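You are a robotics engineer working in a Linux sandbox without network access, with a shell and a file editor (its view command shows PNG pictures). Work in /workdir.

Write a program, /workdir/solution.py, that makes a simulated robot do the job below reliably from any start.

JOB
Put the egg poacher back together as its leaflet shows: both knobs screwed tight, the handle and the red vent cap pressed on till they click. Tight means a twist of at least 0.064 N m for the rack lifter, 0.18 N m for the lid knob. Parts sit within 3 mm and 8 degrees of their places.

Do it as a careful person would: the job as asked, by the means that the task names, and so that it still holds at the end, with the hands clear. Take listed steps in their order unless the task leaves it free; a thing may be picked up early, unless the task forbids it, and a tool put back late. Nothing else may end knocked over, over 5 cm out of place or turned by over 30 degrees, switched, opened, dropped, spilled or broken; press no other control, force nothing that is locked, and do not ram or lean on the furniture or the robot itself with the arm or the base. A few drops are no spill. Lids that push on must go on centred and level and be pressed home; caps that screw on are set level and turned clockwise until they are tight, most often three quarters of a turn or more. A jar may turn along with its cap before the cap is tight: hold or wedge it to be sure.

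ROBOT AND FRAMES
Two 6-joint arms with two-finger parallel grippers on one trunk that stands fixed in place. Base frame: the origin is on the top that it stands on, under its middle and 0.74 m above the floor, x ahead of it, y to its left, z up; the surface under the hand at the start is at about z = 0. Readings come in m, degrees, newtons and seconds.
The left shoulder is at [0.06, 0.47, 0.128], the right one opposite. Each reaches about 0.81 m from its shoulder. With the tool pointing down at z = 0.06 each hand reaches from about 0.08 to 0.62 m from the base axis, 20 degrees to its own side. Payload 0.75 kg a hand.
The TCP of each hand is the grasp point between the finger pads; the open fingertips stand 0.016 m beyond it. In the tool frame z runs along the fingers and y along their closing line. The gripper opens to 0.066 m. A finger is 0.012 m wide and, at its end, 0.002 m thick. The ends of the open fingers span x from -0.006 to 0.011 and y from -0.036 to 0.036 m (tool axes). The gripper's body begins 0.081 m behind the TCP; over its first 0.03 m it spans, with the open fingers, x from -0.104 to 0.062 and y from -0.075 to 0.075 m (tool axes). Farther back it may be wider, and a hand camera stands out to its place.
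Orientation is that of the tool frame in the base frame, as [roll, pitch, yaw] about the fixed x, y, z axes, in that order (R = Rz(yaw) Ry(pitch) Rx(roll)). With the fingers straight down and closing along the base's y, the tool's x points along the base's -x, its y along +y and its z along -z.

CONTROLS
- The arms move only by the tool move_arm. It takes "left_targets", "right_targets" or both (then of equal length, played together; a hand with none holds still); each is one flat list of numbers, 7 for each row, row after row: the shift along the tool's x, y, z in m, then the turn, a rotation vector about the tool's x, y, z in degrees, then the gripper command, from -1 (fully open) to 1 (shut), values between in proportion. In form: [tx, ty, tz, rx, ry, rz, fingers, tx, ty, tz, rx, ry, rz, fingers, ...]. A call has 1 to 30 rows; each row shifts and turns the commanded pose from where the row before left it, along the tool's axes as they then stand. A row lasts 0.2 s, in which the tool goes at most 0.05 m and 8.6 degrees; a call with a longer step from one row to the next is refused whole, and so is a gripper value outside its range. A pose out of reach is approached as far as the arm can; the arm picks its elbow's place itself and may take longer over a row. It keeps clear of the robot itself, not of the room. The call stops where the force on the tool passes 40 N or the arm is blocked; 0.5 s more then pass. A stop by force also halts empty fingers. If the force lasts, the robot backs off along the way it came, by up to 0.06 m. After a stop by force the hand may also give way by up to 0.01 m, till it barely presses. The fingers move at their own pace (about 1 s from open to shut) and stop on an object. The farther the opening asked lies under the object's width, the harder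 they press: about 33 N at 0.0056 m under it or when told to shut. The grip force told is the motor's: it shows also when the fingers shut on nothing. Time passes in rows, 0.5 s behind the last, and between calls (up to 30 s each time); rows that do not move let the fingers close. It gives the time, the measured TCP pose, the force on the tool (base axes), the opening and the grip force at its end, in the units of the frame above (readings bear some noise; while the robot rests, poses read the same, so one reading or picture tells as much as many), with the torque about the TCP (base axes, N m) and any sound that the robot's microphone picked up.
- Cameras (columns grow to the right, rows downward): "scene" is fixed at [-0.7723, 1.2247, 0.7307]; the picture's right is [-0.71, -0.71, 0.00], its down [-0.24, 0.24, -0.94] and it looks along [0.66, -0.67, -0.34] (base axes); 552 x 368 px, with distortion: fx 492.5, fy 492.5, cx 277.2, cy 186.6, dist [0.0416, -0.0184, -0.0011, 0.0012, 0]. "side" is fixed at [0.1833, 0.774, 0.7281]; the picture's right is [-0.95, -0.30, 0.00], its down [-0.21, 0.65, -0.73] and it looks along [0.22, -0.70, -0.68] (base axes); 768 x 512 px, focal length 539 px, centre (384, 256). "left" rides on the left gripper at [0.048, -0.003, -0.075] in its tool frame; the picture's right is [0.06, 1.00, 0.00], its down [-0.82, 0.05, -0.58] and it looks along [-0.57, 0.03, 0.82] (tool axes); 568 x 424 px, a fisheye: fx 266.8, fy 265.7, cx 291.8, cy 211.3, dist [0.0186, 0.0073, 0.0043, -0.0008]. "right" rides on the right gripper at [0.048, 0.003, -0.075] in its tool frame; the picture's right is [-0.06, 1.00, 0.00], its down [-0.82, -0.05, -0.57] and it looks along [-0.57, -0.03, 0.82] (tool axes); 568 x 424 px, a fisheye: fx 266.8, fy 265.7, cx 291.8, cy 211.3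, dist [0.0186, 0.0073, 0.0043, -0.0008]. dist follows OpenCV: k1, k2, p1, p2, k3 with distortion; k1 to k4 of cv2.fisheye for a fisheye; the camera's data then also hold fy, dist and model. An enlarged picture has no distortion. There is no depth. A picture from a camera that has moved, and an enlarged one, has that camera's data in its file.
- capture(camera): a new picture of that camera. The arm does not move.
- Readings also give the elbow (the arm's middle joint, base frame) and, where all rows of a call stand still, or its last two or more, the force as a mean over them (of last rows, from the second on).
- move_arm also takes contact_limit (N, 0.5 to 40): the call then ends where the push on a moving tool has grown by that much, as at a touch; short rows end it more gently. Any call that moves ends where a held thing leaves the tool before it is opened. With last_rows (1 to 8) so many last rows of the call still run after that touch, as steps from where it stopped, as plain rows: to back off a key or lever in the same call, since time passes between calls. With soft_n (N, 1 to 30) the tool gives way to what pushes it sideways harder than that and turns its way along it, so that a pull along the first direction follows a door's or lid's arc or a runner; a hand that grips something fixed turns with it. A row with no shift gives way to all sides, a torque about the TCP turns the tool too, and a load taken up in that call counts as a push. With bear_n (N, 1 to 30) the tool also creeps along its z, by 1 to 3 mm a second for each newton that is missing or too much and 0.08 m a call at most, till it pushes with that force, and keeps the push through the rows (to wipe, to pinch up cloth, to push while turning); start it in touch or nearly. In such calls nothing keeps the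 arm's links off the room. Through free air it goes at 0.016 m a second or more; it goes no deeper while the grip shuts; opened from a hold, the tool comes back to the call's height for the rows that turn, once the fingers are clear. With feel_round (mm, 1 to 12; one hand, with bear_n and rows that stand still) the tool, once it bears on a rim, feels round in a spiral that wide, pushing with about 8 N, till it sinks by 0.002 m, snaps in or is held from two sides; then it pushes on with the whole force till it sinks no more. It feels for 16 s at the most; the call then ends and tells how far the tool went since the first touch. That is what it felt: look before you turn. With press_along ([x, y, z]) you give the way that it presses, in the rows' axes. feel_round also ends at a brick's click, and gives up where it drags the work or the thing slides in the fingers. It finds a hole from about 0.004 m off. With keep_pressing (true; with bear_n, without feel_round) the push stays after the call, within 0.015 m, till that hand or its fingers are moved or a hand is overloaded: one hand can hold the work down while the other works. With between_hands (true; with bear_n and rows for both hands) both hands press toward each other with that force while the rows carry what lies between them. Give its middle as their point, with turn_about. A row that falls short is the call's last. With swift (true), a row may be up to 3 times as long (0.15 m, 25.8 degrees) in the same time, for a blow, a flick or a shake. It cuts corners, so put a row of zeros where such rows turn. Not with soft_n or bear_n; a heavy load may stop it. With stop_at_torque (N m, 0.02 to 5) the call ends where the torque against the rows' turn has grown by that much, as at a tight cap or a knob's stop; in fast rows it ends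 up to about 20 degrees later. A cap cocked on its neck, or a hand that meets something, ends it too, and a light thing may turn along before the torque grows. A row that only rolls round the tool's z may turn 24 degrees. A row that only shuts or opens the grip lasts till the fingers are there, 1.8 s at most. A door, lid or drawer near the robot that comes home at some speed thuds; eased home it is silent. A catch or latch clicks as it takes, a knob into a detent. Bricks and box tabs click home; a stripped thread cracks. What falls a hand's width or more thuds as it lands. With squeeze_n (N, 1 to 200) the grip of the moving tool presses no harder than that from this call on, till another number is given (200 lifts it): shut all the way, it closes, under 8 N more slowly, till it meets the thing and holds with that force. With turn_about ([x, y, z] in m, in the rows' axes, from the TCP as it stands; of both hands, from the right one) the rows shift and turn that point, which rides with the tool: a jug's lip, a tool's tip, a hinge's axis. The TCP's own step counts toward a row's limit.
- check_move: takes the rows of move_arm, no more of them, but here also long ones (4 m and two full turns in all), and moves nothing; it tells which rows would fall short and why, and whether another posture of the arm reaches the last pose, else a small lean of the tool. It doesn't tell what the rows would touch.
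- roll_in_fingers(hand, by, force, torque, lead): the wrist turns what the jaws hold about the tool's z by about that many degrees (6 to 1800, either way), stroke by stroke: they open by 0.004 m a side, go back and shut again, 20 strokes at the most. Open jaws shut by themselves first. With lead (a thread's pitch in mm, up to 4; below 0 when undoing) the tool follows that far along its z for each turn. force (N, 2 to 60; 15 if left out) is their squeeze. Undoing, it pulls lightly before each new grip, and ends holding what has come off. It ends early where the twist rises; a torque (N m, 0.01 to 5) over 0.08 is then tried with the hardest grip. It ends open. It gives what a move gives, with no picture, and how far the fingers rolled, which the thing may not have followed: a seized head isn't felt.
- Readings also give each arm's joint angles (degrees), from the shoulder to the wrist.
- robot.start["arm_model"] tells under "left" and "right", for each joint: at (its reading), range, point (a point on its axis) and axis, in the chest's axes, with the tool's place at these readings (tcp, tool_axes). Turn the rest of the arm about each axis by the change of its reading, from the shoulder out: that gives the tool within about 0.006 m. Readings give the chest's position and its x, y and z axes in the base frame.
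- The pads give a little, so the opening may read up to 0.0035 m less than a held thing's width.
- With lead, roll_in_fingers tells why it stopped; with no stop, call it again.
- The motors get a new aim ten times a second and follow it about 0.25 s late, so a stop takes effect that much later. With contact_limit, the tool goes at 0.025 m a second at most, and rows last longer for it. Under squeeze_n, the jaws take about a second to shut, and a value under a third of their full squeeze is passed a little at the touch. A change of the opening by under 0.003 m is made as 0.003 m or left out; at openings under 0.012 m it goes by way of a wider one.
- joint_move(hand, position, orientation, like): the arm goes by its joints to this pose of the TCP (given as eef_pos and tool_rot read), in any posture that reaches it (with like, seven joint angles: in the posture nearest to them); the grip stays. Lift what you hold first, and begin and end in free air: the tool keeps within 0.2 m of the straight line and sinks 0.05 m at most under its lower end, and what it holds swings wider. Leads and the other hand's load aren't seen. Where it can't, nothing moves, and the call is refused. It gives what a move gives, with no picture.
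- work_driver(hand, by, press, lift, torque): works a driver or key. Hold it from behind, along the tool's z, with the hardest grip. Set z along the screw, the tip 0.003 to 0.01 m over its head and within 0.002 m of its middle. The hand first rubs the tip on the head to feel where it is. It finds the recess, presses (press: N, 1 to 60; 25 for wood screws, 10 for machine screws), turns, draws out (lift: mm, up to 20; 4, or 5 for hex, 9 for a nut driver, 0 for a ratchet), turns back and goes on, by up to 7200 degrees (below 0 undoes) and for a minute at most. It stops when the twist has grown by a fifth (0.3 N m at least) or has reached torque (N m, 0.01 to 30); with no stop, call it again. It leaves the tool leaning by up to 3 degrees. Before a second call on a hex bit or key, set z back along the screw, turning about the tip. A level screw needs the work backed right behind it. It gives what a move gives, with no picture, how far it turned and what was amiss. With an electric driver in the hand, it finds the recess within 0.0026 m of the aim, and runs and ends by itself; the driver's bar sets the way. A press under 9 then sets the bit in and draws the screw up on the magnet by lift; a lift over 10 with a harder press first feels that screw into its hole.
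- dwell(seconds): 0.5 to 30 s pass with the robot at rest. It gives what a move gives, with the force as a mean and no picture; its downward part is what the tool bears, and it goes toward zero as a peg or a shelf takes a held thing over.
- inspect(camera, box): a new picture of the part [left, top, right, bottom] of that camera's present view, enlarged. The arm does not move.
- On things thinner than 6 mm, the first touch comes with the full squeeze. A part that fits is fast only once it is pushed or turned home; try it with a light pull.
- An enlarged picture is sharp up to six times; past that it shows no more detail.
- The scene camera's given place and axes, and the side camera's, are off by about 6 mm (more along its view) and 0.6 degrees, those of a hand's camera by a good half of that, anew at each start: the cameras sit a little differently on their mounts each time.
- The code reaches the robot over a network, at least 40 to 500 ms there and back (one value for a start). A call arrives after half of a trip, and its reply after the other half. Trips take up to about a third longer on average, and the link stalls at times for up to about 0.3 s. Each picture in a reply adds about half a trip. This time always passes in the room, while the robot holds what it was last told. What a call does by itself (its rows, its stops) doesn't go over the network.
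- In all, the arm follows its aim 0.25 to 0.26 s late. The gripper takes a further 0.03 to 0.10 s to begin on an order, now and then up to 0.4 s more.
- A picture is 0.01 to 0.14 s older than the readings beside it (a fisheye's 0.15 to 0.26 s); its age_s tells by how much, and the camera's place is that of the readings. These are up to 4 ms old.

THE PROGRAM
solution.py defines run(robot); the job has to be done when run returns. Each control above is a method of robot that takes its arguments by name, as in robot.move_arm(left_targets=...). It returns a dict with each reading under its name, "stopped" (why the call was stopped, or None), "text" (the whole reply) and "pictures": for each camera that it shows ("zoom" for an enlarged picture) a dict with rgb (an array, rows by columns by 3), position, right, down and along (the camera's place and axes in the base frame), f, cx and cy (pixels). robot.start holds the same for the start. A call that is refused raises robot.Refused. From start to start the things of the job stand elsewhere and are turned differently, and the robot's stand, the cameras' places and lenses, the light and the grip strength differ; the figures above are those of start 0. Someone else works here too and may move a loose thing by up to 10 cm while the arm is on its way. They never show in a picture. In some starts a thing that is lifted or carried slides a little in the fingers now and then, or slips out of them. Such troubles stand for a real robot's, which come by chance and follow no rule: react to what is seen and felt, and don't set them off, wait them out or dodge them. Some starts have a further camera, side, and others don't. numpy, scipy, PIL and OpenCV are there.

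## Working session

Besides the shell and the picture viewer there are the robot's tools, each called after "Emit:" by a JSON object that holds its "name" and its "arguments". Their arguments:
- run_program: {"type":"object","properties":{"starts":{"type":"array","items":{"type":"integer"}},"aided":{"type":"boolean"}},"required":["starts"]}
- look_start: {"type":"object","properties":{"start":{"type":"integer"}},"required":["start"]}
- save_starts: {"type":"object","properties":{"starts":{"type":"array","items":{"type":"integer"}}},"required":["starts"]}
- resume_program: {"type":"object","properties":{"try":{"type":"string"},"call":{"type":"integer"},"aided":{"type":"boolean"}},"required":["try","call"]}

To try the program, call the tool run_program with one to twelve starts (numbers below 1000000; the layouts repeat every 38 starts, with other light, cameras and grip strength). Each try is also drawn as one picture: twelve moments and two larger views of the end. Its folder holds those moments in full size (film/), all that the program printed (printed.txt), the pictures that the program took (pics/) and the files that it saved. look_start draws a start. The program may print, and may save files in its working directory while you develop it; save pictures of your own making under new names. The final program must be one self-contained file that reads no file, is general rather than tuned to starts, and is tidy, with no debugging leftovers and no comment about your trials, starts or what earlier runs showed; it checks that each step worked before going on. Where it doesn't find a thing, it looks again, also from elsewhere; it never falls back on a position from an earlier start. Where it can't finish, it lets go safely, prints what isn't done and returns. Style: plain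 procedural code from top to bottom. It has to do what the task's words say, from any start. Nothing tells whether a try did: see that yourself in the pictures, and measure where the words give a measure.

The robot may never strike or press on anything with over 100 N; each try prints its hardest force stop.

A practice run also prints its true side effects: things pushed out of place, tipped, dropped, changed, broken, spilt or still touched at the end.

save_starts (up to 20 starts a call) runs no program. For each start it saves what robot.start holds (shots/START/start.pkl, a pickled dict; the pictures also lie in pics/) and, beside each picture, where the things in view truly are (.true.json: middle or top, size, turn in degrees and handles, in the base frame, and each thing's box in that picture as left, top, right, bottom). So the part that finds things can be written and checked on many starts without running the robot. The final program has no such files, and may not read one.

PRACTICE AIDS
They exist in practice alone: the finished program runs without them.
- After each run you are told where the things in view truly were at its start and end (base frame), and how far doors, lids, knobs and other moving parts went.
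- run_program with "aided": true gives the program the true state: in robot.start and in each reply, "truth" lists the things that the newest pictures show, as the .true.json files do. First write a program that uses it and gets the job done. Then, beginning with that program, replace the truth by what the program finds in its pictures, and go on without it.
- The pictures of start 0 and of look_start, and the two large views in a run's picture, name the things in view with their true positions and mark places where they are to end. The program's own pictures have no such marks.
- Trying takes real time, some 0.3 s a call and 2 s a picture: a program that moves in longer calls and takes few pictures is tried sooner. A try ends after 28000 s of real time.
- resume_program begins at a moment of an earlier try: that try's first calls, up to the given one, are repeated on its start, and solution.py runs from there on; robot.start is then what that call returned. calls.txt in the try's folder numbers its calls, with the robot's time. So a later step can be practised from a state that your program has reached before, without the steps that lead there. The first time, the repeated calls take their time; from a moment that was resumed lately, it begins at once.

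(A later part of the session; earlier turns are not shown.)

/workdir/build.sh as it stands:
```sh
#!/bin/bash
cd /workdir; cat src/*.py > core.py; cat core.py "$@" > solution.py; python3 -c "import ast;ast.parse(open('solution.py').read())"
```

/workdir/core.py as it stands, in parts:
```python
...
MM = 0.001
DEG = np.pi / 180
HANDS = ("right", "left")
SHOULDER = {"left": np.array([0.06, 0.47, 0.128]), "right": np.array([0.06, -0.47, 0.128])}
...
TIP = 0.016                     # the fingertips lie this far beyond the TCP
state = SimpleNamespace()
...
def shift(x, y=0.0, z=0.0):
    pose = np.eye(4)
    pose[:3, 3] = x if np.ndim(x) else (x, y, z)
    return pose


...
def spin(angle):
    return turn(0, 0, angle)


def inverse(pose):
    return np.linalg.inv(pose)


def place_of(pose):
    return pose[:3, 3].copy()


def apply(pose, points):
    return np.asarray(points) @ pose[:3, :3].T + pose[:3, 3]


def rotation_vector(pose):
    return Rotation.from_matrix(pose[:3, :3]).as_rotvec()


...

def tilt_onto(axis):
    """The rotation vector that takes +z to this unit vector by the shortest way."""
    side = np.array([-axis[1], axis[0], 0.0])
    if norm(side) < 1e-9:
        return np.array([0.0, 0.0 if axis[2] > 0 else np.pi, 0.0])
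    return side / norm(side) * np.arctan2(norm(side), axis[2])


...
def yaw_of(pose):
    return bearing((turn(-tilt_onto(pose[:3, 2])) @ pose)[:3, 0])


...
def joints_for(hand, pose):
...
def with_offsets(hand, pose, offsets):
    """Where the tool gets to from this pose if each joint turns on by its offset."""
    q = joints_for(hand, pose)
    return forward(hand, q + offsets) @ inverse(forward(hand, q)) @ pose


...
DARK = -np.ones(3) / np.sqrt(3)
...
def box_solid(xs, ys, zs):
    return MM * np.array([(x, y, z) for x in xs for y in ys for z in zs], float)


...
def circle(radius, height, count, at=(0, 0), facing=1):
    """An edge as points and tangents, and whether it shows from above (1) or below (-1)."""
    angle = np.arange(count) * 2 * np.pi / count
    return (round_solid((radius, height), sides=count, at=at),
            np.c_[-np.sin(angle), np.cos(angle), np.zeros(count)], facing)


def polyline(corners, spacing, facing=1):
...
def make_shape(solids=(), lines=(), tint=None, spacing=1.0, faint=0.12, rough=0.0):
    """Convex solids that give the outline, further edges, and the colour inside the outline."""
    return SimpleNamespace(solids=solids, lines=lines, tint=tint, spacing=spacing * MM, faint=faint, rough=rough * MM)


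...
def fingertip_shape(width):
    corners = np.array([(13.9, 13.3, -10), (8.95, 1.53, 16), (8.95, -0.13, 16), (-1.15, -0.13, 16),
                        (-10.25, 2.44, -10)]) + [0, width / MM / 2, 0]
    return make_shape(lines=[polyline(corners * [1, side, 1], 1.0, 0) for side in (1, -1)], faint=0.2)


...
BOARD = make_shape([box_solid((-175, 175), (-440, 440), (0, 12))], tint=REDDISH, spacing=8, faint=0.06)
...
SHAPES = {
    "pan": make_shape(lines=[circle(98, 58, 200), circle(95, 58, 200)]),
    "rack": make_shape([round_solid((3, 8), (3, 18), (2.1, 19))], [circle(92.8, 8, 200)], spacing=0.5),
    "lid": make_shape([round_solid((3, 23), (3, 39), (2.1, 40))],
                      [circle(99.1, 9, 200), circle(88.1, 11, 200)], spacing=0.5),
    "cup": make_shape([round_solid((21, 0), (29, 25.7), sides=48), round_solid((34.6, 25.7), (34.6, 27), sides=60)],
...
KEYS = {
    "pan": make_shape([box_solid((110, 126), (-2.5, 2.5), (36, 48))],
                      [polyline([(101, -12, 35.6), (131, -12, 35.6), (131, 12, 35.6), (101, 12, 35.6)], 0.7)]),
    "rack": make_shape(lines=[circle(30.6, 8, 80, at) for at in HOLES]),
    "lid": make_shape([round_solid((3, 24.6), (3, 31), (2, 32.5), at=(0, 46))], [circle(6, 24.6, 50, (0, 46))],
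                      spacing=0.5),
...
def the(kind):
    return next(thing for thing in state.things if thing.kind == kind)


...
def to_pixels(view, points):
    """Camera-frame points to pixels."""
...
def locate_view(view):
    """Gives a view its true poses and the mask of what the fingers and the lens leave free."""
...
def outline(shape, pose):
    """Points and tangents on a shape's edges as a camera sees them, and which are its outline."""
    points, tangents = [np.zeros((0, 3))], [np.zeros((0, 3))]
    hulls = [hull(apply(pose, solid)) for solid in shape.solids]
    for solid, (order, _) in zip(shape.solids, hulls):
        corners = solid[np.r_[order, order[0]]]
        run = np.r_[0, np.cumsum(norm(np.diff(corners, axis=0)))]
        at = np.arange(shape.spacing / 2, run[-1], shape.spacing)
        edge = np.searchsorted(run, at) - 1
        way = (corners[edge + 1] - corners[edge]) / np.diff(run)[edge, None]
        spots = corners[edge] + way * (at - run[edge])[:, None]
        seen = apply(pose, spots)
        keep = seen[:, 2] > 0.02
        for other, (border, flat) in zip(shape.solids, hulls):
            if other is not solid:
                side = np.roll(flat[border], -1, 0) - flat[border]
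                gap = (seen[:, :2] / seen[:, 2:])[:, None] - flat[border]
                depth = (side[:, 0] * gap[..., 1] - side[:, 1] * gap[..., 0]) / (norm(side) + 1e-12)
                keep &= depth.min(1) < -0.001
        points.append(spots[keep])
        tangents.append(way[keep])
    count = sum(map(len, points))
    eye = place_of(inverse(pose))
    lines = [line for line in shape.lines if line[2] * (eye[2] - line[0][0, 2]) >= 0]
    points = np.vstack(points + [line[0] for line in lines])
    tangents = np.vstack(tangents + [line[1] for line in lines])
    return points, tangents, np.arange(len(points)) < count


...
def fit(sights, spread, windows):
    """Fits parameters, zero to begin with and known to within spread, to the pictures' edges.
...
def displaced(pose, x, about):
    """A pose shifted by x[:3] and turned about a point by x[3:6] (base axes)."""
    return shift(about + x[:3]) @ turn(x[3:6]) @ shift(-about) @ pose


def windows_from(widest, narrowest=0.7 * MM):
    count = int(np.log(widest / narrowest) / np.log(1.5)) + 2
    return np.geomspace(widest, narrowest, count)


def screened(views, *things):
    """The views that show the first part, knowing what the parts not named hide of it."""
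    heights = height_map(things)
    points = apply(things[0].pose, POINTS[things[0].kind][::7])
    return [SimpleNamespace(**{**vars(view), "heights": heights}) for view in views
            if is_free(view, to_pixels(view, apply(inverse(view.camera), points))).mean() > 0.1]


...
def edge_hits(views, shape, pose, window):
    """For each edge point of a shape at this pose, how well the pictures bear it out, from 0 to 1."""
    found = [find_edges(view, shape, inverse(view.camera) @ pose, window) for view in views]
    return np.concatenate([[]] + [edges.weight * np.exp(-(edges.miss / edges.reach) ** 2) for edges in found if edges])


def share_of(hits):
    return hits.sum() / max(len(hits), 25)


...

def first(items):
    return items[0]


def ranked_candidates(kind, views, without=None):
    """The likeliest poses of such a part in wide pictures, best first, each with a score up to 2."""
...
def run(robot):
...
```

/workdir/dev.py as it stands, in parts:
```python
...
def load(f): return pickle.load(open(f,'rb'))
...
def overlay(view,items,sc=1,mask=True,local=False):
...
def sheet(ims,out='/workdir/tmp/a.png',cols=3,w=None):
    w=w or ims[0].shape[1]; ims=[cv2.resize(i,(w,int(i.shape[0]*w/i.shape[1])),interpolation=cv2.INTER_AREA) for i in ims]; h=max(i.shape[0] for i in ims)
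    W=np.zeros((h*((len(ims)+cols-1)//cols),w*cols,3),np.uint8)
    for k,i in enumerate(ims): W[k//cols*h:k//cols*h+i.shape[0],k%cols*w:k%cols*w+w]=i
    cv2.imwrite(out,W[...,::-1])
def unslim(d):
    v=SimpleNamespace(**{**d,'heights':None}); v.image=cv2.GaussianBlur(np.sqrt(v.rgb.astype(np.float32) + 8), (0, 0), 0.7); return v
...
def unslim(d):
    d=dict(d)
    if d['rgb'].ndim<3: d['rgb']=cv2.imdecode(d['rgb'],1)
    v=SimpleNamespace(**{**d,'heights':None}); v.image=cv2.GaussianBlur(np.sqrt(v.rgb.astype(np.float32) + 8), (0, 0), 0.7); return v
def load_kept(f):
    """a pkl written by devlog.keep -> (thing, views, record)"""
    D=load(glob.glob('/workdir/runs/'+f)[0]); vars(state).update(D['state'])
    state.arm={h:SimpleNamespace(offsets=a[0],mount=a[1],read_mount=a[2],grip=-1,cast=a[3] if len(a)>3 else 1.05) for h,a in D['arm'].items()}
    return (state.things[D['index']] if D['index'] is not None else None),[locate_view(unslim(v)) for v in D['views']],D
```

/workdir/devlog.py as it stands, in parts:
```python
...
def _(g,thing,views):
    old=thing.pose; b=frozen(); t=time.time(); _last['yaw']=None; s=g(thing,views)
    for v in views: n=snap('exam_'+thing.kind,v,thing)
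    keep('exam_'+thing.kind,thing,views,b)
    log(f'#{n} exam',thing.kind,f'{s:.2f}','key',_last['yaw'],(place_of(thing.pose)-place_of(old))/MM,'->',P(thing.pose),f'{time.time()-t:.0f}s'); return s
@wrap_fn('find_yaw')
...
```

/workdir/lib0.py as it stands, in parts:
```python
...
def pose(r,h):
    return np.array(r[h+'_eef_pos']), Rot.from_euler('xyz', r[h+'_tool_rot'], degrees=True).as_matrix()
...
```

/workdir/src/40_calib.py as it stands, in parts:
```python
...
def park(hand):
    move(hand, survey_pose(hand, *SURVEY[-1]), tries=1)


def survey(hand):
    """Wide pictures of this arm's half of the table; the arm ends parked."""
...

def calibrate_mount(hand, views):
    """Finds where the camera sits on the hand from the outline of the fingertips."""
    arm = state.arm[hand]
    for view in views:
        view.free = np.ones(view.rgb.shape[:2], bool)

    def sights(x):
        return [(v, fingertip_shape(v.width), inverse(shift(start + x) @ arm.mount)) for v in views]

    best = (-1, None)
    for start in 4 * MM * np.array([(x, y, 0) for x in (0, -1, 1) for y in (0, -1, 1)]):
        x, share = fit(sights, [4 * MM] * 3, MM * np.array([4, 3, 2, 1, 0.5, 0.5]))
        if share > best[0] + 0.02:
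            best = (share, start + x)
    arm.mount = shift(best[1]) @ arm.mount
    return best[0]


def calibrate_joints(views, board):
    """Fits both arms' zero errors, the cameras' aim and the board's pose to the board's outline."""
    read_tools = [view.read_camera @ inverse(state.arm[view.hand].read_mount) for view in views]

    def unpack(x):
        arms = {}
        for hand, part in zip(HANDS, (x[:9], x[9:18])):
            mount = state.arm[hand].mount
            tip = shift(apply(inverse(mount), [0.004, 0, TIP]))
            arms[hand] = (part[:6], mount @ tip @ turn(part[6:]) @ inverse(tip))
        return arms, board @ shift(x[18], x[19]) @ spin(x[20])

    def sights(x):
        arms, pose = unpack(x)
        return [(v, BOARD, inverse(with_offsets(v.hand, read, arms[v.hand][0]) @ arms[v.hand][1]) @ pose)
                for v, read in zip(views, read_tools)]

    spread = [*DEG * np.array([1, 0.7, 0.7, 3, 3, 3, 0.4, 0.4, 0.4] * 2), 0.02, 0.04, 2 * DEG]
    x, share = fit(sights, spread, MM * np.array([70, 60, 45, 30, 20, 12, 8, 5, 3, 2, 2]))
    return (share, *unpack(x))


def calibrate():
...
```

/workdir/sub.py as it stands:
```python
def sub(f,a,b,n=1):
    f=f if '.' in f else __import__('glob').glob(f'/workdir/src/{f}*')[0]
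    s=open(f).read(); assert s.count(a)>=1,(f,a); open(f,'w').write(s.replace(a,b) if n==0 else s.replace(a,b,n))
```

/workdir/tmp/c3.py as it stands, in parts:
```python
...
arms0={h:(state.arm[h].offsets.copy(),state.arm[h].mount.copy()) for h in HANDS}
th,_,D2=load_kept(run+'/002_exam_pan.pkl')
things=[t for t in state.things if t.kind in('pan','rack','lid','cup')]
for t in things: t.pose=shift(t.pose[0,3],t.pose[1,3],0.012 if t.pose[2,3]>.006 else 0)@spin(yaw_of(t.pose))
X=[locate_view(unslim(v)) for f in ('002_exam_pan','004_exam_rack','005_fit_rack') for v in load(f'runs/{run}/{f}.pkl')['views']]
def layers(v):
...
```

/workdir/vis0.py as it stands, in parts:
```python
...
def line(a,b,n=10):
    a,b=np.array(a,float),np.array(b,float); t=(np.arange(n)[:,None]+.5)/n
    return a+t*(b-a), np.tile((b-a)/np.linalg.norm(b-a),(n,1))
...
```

View /workdir/tmp/a.png

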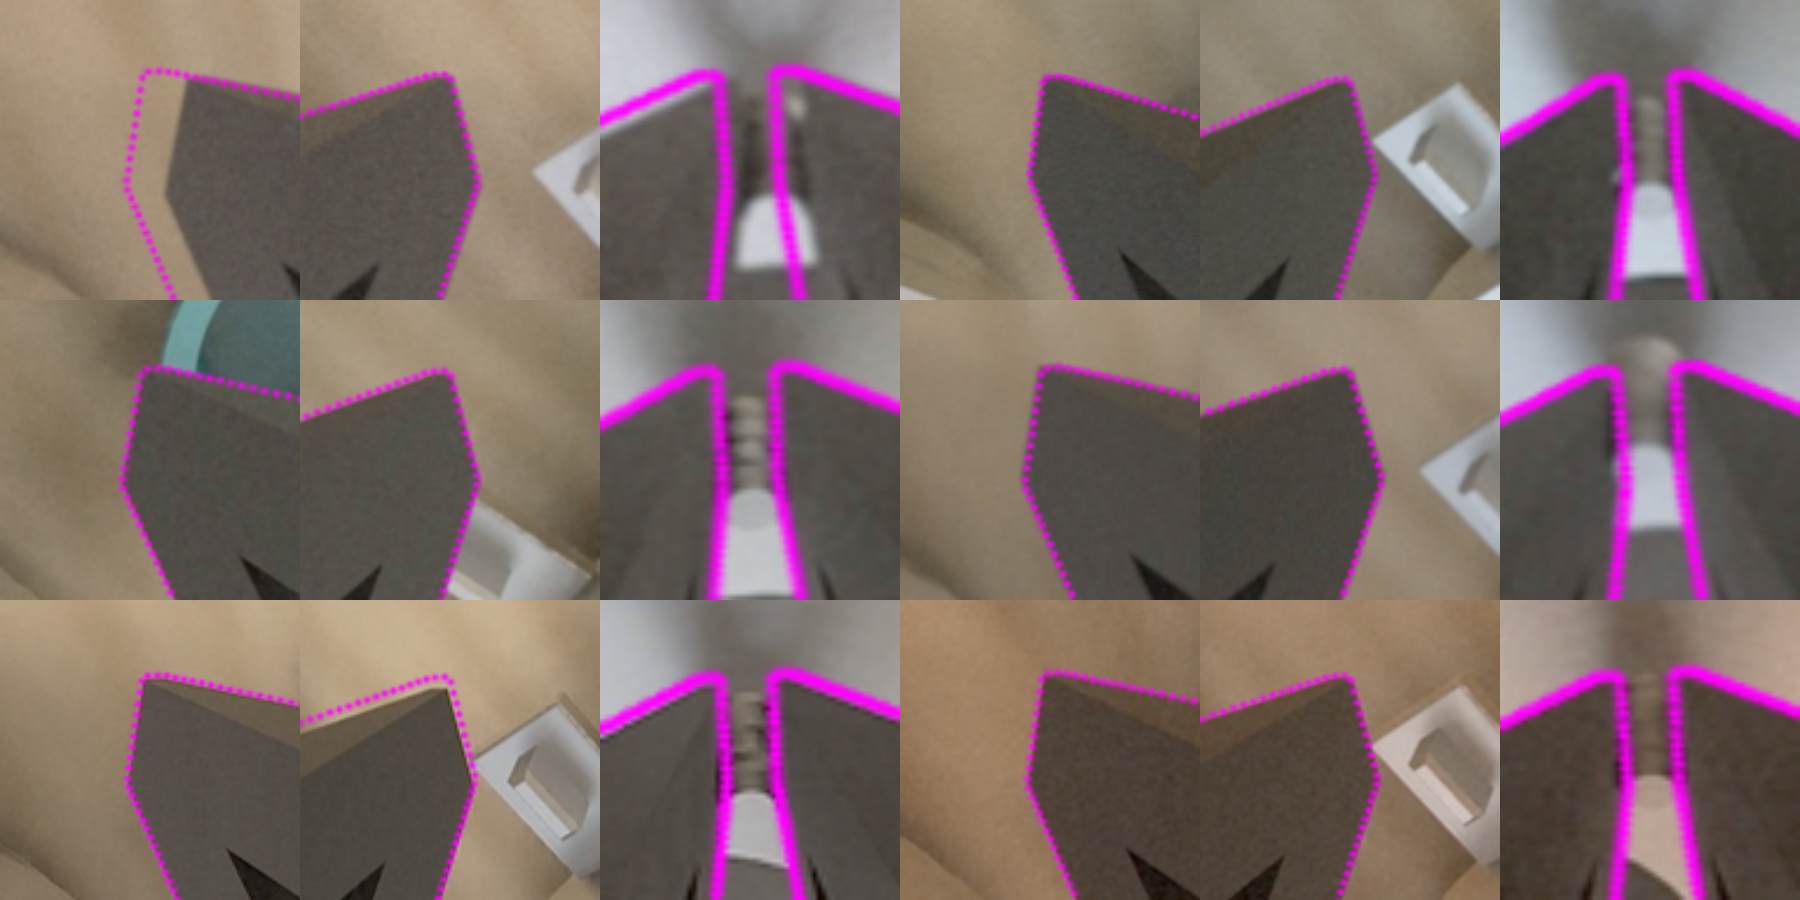

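```bash
cd /workdir; ./py - <<'EOF'
from sub import sub
sub('25','''    return make_shape(lines=[polyline(corners * [1, side, 1], 1.0, 0) for side in (1, -1)], faint=0.2)''',
'''    return make_shape(lines=[polyline(corners[::-side] * [1, side, 1], 0.5, 0) for side in (1, -1)], tint=DARK)''')
sub('25','''"""An edge as points and tangents, and whether it shows from above (1) or below (-1)."""''','''"""An edge as points and tangents, and whether it shows from above (1), below (-1) or as an outline (0)."""''')
sub('30','''    count = sum(map(len, points))
''','''    outer = [np.ones(sum(map(len, points)), bool)]
''')
sub('30','''    points = np.vstack(points + [line[0] for line in lines])
    tangents = np.vstack(tangents + [line[1] for line in lines])
    return points, tangents, np.arange(len(points)) < count
''','''    return (np.vstack(points + [line[0] for line in lines]), np.vstack(tangents + [line[1] for line in lines]),
            np.concatenate(outer + [np.full(len(line[0]), line[2] == 0) for line in lines]))
''')
s=open('src/40_calib.py').read()
s=s[:s.index('def calibrate_mount')]+'''def calibrate_mount(hand, views):
    """Finds where the camera sits on the hand from the fingertips in the mean of its views."""
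    arm, shape = state.arm[hand], fingertip_shape(views[0].width)
    blend = SimpleNamespace(**{**vars(views[0]), "image": np.mean([view.image for view in views], 0),
                               "free": np.ones_like(views[0].free)})

    def trial(start):
        x, share = fit(lambda x: [(blend, shape, inverse(shift(start + x) @ arm.read_mount))],
                       [4 * MM] * 3, windows_from(7 * MM))
        return share, shift(start + x) @ arm.read_mount

    arm.mount = max(map(trial, box_solid(*[(0, -5, 5)] * 3)), key=first)[1]
    return blend, shape


def calibrate_joints(views, fingers):
    """Fits the joints' zero errors, the cameras' mounts and the board's pose to the pictures."""
    read_tools = [view.read_camera @ inverse(state.arm[view.hand].read_mount) for view in views]

    def unpack(x):
        arms = {hand: (part[:6], displaced(state.arm[hand].mount, part[6:], np.array([0, 0, TIP])))
                for hand, part in zip(HANDS, (x[:12], x[12:24]))}
        return arms, state.board @ shift(x[24], x[25]) @ spin(x[26])

    def sights(x):
        arms, board = unpack(x)
        cameras = [with_offsets(view.hand, read, arms[view.hand][0]) @ arms[view.hand][1]
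                   for view, read in zip(views, read_tools)]
        return ([(view, BOARD, inverse(camera) @ board) for view, camera in zip(views, cameras)]
                + [(view, shape, inverse(arms[view.hand][1])) for view, shape in fingers])

    arm_spread = [*DEG * np.array([1, 0.7, 0.7, 3, 3, 3]), *[0.3 * MM] * 3, *[0.4 * DEG] * 3]
    x, share = fit(sights, [*arm_spread, *arm_spread, 0.02, 0.04, 2 * DEG], windows_from(0.07, 1.5 * MM))
    return (share, *unpack(x))


def calibrate():
    """Surveys the table with both hands, calibrates on the pictures and returns them."""
    park("left")
    views, fingers = [], []
    for hand in HANDS:
        wide = survey(hand)
        fingers.append(calibrate_mount(hand, wide))
        views += [locate_view(view) for view in wide]
    share, arms, state.board = calibrate_joints(views, fingers)
    for hand in HANDS:
        state.arm[hand].offsets, state.arm[hand].mount = arms[hand]
    return [locate_view(view) for view in views]


'''
open('src/40_calib.py','w').write(s)
sub('45','''def first(items):
    return items[0]


''','')
sub('10','''def tilt_onto(''','''def first(items):
    return items[0]


def tilt_onto(''')
EOF
./build.sh devlog.py; cat >> dev.py <<'EOF'
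def recalibrate(run):
    _,V,D=load_kept(run+'/000_survey.pkl'); state.board=shift(.35,0,0)
    for a in state.arm.values(): a.offsets=np.zeros(6); a.mount=a.read_mount
    F=[calibrate_mount(h,[v for v in V if v.hand==h]) for h in HANDS]; V=[locate_view(v) for v in V]
    m0={h:state.arm[h].mount for h in HANDS}
    share,arms,state.board=calibrate_joints(V,F)
    for h in HANDS: state.arm[h].offsets,state.arm[h].mount=arms[h]
    return [locate_view(v) for v in V],F,share,m0
EOF
cat > tmp/c7.py <<'EOF'
from dev import *
ims=[]
for s in (2,0,9,14,21,22):
    t=time.time(); V,F,share,m0=recalibrate(f'025_start{s}'); print(s,round(share,2),place_of(state.board)/MM,f'{time.time()-t:.0f}s')
    for h,(b,shape) in zip(HANDS,F):
        a=state.arm[h]; print('   ',a.offsets/DEG,(place_of(m0[h])-place_of(a.read_mount))/MM,(place_of(a.mount)-place_of(a.read_mount))/MM,rotation_vector(a.mount@inverse(a.read_mount))/DEG,round(share_of(edge_hits([SimpleNamespace(**{**vars(b),'camera':a.mount})],shape,np.eye(4),.6*MM)),2))
    a=state.arm['right']
    Z,Z2=[[locate_view(unslim(v)) for v in load(f'runs/025_start{s}/{f}.pkl')['views']] for f in ('002_exam_pan','007_held_rack')]
    for v in (Z[0],Z2[0]):
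        v.free[:]=True; g=SimpleNamespace(**vars(v)); g.rgb=(255*(v.rgb/255.)**.6).astype(np.uint8)
        sh=fingertip_shape(v.width); sh.lines=[(l[0][::3],l[1][::3],0) for l in sh.lines]
        im=overlay(g,[(sh,inverse(a.mount))],mask=False,local=True)
        for side in ((1,-1) if v is Z[0] else (0,)):
            u,w=to_pixels(v,apply(inverse(a.mount),[.004,side*v.width/2,.012])); h=v.focal[0]*.11
            ims.append(cv2.resize(cv2.getRectSubPix(im,(int(2*h),int(2*h)),(float(u),float(w))),(200,200)))
sheet(ims,cols=6)
EOF
./py tmp/c7.py
```

```text
2 0.87 [349.35  10.32   0.  ] 1s
    [-0.39 -0.08 -0.05 -0.67  1.5   2.5 ] [-5.   -2.93  4.3 ] [-4.29 -3.4   4.87] [ 0.06 -0.42 -0.5 ] 0.97
    [ 1.35 -0.37 -0.11 -5.34 -0.98 -1.55] [ 5.23 -2.06 -3.31] [ 5.75 -2.56 -2.94] [-0.39 -0.38  0.03] 0.99
0 0.86 [348.96 -18.19   0.  ] 1s
    [ 0.28  0.11 -0.21 -0.97 -0.29 -0.83] [ 5.98  0.06 -0.69] [ 5.94  0.45 -0.7 ] [0.1  0.03 0.19] 0.99
    [-0.27  0.42 -0.79  0.77  1.07 -1.86] [2.87 0.12 0.75] [ 2.73 -0.24  0.62] [-0.33  0.07  0.07] 0.99
9 0.86 [351.75 -36.73   0.  ] 1s
    [-1.02 -0.2  -0.57  2.08  0.76  0.02] [-1.98 -3.72  6.02] [-1.81 -3.52  6.19] [ 0.   -0.16  0.16] 0.99
    [ 1.24 -0.01 -0.54 -3.17  0.38  1.38] [ 3.6  -3.53  0.93] [ 4.19 -4.26  1.35] [-0.16 -0.38 -0.4 ] 0.99
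14 0.87 [343.04  15.88   0.  ] 1s
    [ 1.42  0.05 -0.15 -2.35  1.22  1.79] [-2.19  0.58  6.82] [-2.26  0.16  6.76] [-0.44  0.02  0.13] 0.98
    [ 0.15  0.1  -0.34  0.2   2.93  0.04] [ 1.08  0.28 -0.68] [ 1.48 -0.05 -0.3 ] [-0.06 -0.36 -0.21] 0.99
21 0.83 [347.49  17.15   0.  ] 1s
    [ 1.19  0.31 -0.55 -1.64 -0.09  0.86] [ 1.01 -1.71 -0.72] [ 0.61 -1.43 -1.11] [-0.21  0.09  0.5 ] 0.97
    [-1.53 -0.18  0.18  3.79  0.84 -1.95] [-0.24 -1.35 -1.04] [-0.33 -0.91 -1.22] [-0.02 -0.03  0.39] 0.98
22 0.9 [343.97  12.16   0.  ] 1s
    [-0.19 -0.12 -0.04 -0.63  2.64 -1.93] [-1.1  -0.04  0.42] [-1.11 -0.3   0.34] [-0.22  0.03  0.03] 0.99
    [-0.46 -0.58  0.41 -0.31 -0.    1.21] [ 3.74  0.06 -1.76] [ 4.07 -0.05 -1.49] [-0.01 -0.26 -0.08] 0.99
```

View /workdir/tmp/a.png

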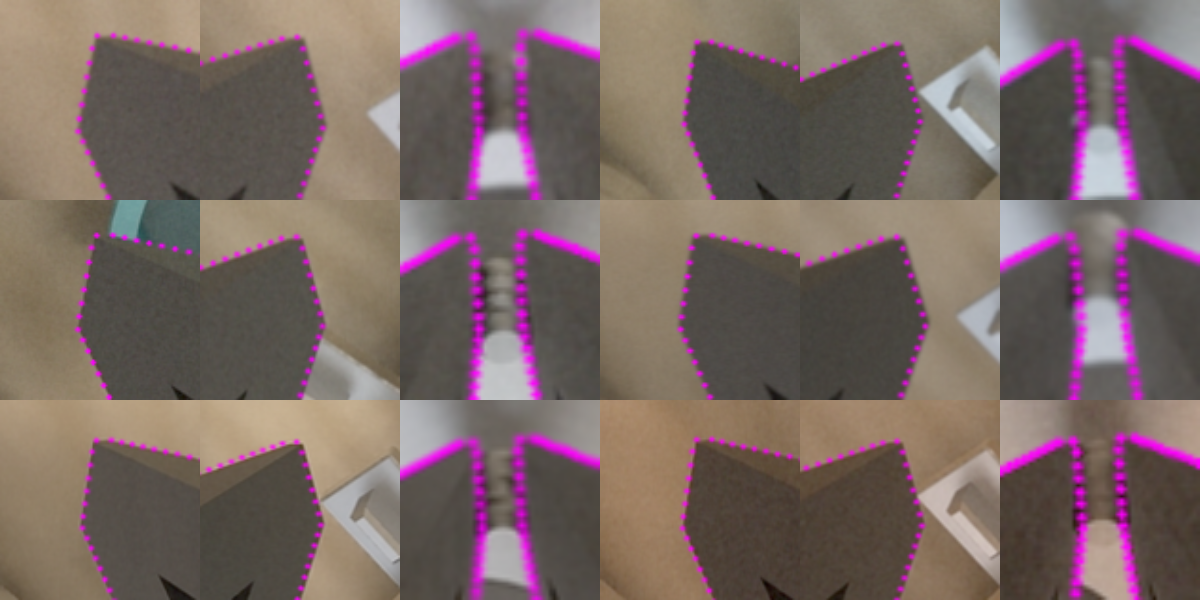

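```bash
cd /workdir; cat > tmp/c8.py <<'EOF'
from dev import *
def study(run):
    V,F,share,_=recalibrate(run); arms0={h:(state.arm[h].offsets.copy(),state.arm[h].mount.copy()) for h in HANDS}
    D=load(f'runs/{run}/004_exam_rack.pkl'); things=[t for t in D['state']['things'] if t.kind in('pan','rack','lid','cup')]; state.things=D['state']['things']
    the('rack').pose=load(f'runs/{run}/005_fit_rack.pkl')['state']['things'][[t.kind for t in state.things].index('rack')].pose
    for t in things: t.pose=shift(t.pose[0,3],t.pose[1,3],0.012 if t.pose[2,3]>.006 else 0)@spin(yaw_of(t.pose))
    things=[t for t in things if t.kind!='cup' or abs(t.pose[0,3]-.15)>.02]
    X=[locate_view(unslim(v)) for f in ('002_exam_pan','004_exam_rack','005_fit_rack') for v in load(f'runs/{run}/{f}.pkl')['views']]
    def layers(v):
        out=[(v,BOARD,-1)]
        for k,t in enumerate(things):
            for s in screened([v],t):
                out.append((s,SHAPES[t.kind],k))
                if t.kind=='rack': out.append((s,KEYS['rack'],k))
        return out
    ALL=V+X; LL=[layers(v) for v in ALL]; reads=[v.read_camera@inverse(state.arm[v.hand].read_mount) for v in ALL]
    Q=[joints_for(v.hand,r) for v,r in zip(ALL,reads)]
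    NA=22
    def unpack(x):
        cams=[]
        for v,read,q in zip(ALL,reads,Q):
            p=x[:NA] if v.hand=='right' else x[NA:2*NA]
            off,mount=arms0[v.hand]
            reach=np.sin(q[1])*.306+np.sin(q[1]+q[2])*.3
            T=with_offsets(v.hand,read,off+p[:6]+np.array([0,p[14]*(reach-.45)/.1,p[15]*(q[2]-1.3),0,p[16]*np.sin(q[1]+q[2]+q[4]),0]))
            a=spin(q[0])[:3,:3]
            T=shift(a@(p[17]*np.array([np.sin(q[1]),0,np.cos(q[1])])+p[18]*np.array([np.sin(q[1]+q[2]),0,np.cos(q[1]+q[2])])))@T
            cams.append(displaced(T,np.r_[p[11:14],p[9:11],0],SHOULDER[v.hand])@shift(p[19:22])@displaced(mount,np.r_[0,0,0,p[6:9]],np.array([0,0,TIP])))
        y=x[2*NA:].reshape(-1,4)
        return cams,[shift(a,b,d)@t@spin(c) for (a,b,d,c),t in zip(y,[t.pose for t in things]+[state.board])]
    for name,on in (('board only',None),('joints',''),('tilt','t'),('shift','s'),('sag','g'),('elbow','e'),('links','l'),('mount','m'),('all','tsgelm')):
        n=len(ALL) if on is not None else 0
        def sights(x):
            cams,poses=unpack(x)
            return [(s,shape,inverse(c)@poses[k]) for c,L in zip(cams,LL) for s,shape,k in L]
        o=lambda c,val,k=1:[val*(c in (on or ''))+1e-8]*k
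        arm=[*DEG*np.array([1,.7,.7,3,3,3,.3,.3,.1])*(1 if on is not None else 1e-6),*o('t',DEG,2),*o('s',5*MM,3),*o('g',.5*DEG),*o('e',DEG),*o('g',DEG),*o('l',4*MM,2),*o('m',2*MM,3)]
        x,sh=fit(sights,arm*2+[5*MM,5*MM,1*MM,2*DEG]*len(things)+[5*MM,5*MM,1e-8,DEG],MM*np.array([6,4,2.5,1.5,1,1]))
        cams,poses=unpack(x); res=[]
        for c,L,v in zip(cams,LL,ALL):
            about=place_of(c); y,s2=fit(lambda y:[(s,shape,inverse(displaced(c,y,about))@poses[k]) for s,shape,k in L],[5*MM]*3+[1*DEG]*3,windows_from(4*MM,1*MM))
            p=apply(c,[0,0,0.22]); res.append((apply(displaced(np.eye(4),y,about),p)-p)/MM)
        res=np.array(res); p=x[:NA]
        print(run[9:],f'{name:10s} {sh:.3f} wide',np.sqrt((res[:len(V)]**2).mean(0)).round(1),'zoom',np.sqrt((res[len(V):]**2).mean(0)).round(1),'z',[round(float(q[2,3]/MM),1) for q in poses[:3]],(np.r_[p[9:11]/DEG,p[11:14]/MM,p[14:17]/DEG,p[17:22]/MM].round(1)[np.r_[arm[9:]]>1e-7]) if on else '',flush=True)
for s in sys.argv[1:]: study('025_start'+s)
EOF
./py tmp/c8.py 0 2 9 > tmp/o0.txt & ./py tmp/c8.py 14 21 22 > tmp/o27.txt; wait; cat tmp/o0.txt tmp/o27.txt
```

```text
0 board only 0.691 wide [0.8 0.4 0.5] zoom [1.5 1.6 2.3] z [11.3, 11.2, 14.0] 
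0 joints     0.743 wide [0.6 0.5 0.9] zoom [0.2 0.5 0.8] z [11.6, 11.4, 11.4] 
0 tilt       0.781 wide [0.3 0.3 0.5] zoom [0.3 0.4 0.5] z [12.8, 12.0, 12.4] [ 0.2 -0.8]
0 shift      0.761 wide [0.6 0.2 0.5] zoom [0.2 0.2 0.8] z [12.2, 12.1, 13.1] [-0.5 -1.1  4.3]
0 sag        0.751 wide [0.6 0.6 0.7] zoom [0.3 0.4 0.8] z [11.3, 11.3, 11.7] [0.1 0.3]
0 elbow      0.752 wide [0.6 0.4 0.8] zoom [0.3 0.5 0.9] z [11.9, 11.8, 11.8] [0.1]
0 links      0.756 wide [0.5 0.3 0.4] zoom [0.2 0.6 0.8] z [12.3, 12.0, 12.5] [1.1 0.1]
0 mount      0.764 wide [0.5 0.2 0.4] zoom [0.3 0.3 0.9] z [12.1, 12.0, 12.9] [ 0.5 -0.1 -3.4]
0 all        0.798 wide [0.2 0.2 0.3] zoom [0.2 0.3 0.4] z [12.4, 11.8, 12.9] [ 0.1 -0.6 -1.  -1.5  0.4  0.2  0.3 -0.9 -1.   1.5  0.1 -0.2 -1.9]
2 board only 0.682 wide [0.3 0.4 0.4] zoom [0.1 1.3 0.4] z [12.7, 12.6, 13.6] 
2 joints     0.712 wide [0.4 0.5 0.6] zoom [0.3 0.6 0.7] z [12.4, 12.5, 13.0] 
2 tilt       0.720 wide [0.4 0.4 0.5] zoom [0.3 0.7 0.7] z [12.5, 12.5, 13.3] [-0.1 -0.2]
2 shift      0.745 wide [0.4 0.4 0.6] zoom [0.1 0.2 0.2] z [12.2, 12.3, 13.1] [-0.2 -1.6  2.3]
2 sag        0.722 wide [0.4 0.5 0.5] zoom [0.4 0.5 0.5] z [12.3, 12.6, 13.1] [0.  1.1]
2 elbow      0.713 wide [0.4 0.5 0.6] zoom [0.2 0.6 0.6] z [12.3, 12.5, 12.9] [-0.]
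2 links      0.714 wide [0.4 0.4 0.6] zoom [0.2 0.6 0.5] z [12.4, 12.5, 13.1] [ 0.4 -0.2]
2 mount      0.724 wide [0.4 0.4 0.5] zoom [0.2 0.4 0.3] z [12.6, 12.6, 13.2] [-0.   0.1 -1.9]
2 all        0.761 wide [0.2 0.2 0.3] zoom [0.1 0.1 0.3] z [12.1, 11.7, 13.0] [-0.  -0.1 -0.2 -2.5  2.1  0.2  0.2 -0.  -1.3  1.9 -0.4  0.1 -1.2]
9 board only 0.642 wide [0.8 0.5 0.7] zoom [0.7 1.1 0.7] z [13.7, 13.2, 14.7] 
9 joints     0.737 wide [0.6 0.6 0.6] zoom [0.5 0.7 0.5] z [13.7, 13.7, 13.3] 
9 tilt       0.742 wide [0.6 0.7 0.5] zoom [0.5 0.3 0.5] z [13.5, 13.5, 12.9] [-0.2  0.3]
9 shift      0.783 wide [0.4 0.3 0.4] zoom [0.4 0.5 0.2] z [13.2, 12.7, 12.9] [ 0.5 -2.4  0.1]
9 sag        0.749 wide [0.8 0.6 0.5] zoom [0.5 0.6 0.4] z [13.5, 13.2, 13.3] [0.  0.1]
9 elbow      0.747 wide [0.7 0.7 0.6] zoom [0.5 0.6 0.4] z [13.5, 13.4, 13.2] [-0.]
9 links      0.747 wide [0.6 0.7 0.5] zoom [0.5 0.3 0.4] z [13.4, 13.3, 13.0] [-0.1  0.2]
9 mount      0.744 wide [0.6 0.7 0.6] zoom [0.6 0.6 0.4] z [13.6, 13.4, 13.3] [-0.3  0.1 -0.3]
9 all        0.814 wide [0.2 0.2 0.4] zoom [0.3 0.4 0.4] z [12.5, 12.0, 12.5] [ 0.1  0.3  0.9 -4.  -0.6  0.2  0.3 -0.7 -0.6  2.  -0.2  0.1 -1.1]
14 board only 0.694 wide [0.4 0.4 0.7] zoom [0.7 0.8 0.9] z [12.3, 12.2, 12.8] 
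14 joints     0.751 wide [0.3 0.5 0.5] zoom [0.5 0.4 0.5] z [12.3, 11.9, 12.8] 
14 tilt       0.752 wide [0.3 0.4 0.5] zoom [0.5 0.3 0.5] z [12.5, 12.3, 12.4] [-0.1  0. ]
14 shift      0.763 wide [0.3 0.4 0.4] zoom [0.4 0.3 0.4] z [12.4, 12.0, 13.5] [-0.9  0.4  2.4]
14 sag        0.744 wide [0.3 0.5 0.5] zoom [0.6 0.5 0.6] z [11.9, 11.8, 12.8] [-0.  -0.2]
14 elbow      0.750 wide [0.3 0.4 0.4] zoom [0.5 0.4 0.8] z [11.8, 11.9, 13.0] [0.1]
14 links      0.760 wide [0.3 0.4 0.4] zoom [0.4 0.4 0.9] z [12.4, 11.8, 13.0] [0.7 1.2]
14 mount      0.766 wide [0.2 0.3 0.3] zoom [0.3 0.2 0.2] z [12.5, 11.8, 13.4] [-0.4  0.5 -2.5]
14 all        0.774 wide [0.2 0.3 0.2] zoom [0.3 0.2 0.3] z [12.2, 11.5, 13.3] [-0.2  0.2 -0.8  0.1  2.9  0.1 -0.  -0.  -0.3  1.8 -0.1  0.5 -1. ]
21 board only 0.654 wide [0.9 0.8 0.8] zoom [0.5 1.  0.9] z [12.1, 12.2, 13.0] 
21 joints     0.746 wide [0.7 0.5 0.9] zoom [0.1 0.3 0.3] z [11.5, 10.9, 11.2] 
21 tilt       0.751 wide [0.7 0.5 0.7] zoom [0.2 0.3 0.4] z [11.6, 11.7, 11.0] [-0.1  0.1]
21 shift      0.795 wide [0.5 0.3 0.5] zoom [0.2 0.2 0.3] z [12.5, 11.8, 13.4] [-1.2  1.5  2.8]
21 sag        0.750 wide [0.6 0.5 0.6] zoom [0.3 0.5 1.1] z [11.2, 11.8, 11.3] [-0.1 -0.3]
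21 elbow      0.792 wide [0.4 0.3 0.5] zoom [0.3 0.6 0.7] z [12.1, 11.2, 12.5] [0.2]
21 links      0.800 wide [0.3 0.3 0.5] zoom [0.2 0.4 0.4] z [12.1, 11.3, 12.9] [1.4 0.6]
21 mount      0.800 wide [0.3 0.3 0.3] zoom [0.2 0.2 0.4] z [12.9, 11.9, 12.9] [-0.5 -0.2 -2.5]
21 all        0.817 wide [0.2 0.2 0.4] zoom [0.1 0.2 0.3] z [12.8, 11.8, 12.9] [-0.2 -0.1 -1.7  1.   1.   0.1  0.2 -0.5 -0.4  1.  -0.4 -0.2 -1. ]
22 board only 0.734 wide [0.6 0.4 0.5] zoom [0.7 0.9 0.4] z [13.3, 12.4, 13.4] 
22 joints     0.782 wide [0.4 0.2 0.4] zoom [0.6 0.4 0.4] z [12.7, 12.4, 12.6] 
22 tilt       0.787 wide [0.3 0.2 0.3] zoom [0.5 0.9 0.5] z [12.9, 12.0, 13.0] [ 0.1 -0.2]
22 shift      0.785 wide [0.4 0.2 0.4] zoom [0.5 0.4 0.2] z [12.8, 12.3, 13.2] [-0.3 -0.7  1.9]
22 sag        0.784 wide [0.4 0.2 0.4] zoom [0.6 0.5 0.3] z [12.6, 12.4, 12.7] [0.  0.8]
22 elbow      0.784 wide [0.4 0.2 0.4] zoom [0.5 0.4 0.3] z [12.7, 12.5, 12.7] [0.1]
22 links      0.780 wide [0.4 0.3 0.4] zoom [0.6 0.4 0.3] z [12.8, 12.4, 12.8] [ 0.4 -0.1]
22 mount      0.792 wide [0.4 0.2 0.3] zoom [0.2 0.7 0.4] z [12.6, 12.4, 13.1] [ 0.3 -0.  -1.3]
22 all        0.797 wide [0.2 0.1 0.3] zoom [0.4 0.5 0.6] z [12.4, 11.6, 13.2] [-0.1 -0.1 -0.2 -1.  -0.5  0.2  0.4 -0.6 -1.7  0.1  0.3  0.1 -1.8]
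```

```bash
cd /workdir && wc -l src/*.py && cat build.sh && ls runs | tail -12
```

```text
  150 src/10_head.py
  124 src/20_motion.py
  186 src/25_shapes.py
  239 src/30_vision.py
   87 src/40_calib.py
  191 src/45_find.py
  149 src/50_plan.py
  212 src/60_handle.py
  327 src/70_steps.py
 1665 total
#!/bin/bash
cd /workdir; cat src/*.py > core.py; cat core.py "$@" > solution.py; python3 -c "import ast;ast.parse(open('solution.py').read())"
020_start27
021_start27
022_start27
023_start27
024_start0
024_start27
025_start0
025_start14
025_start2
025_start21
025_start22
025_start9
```

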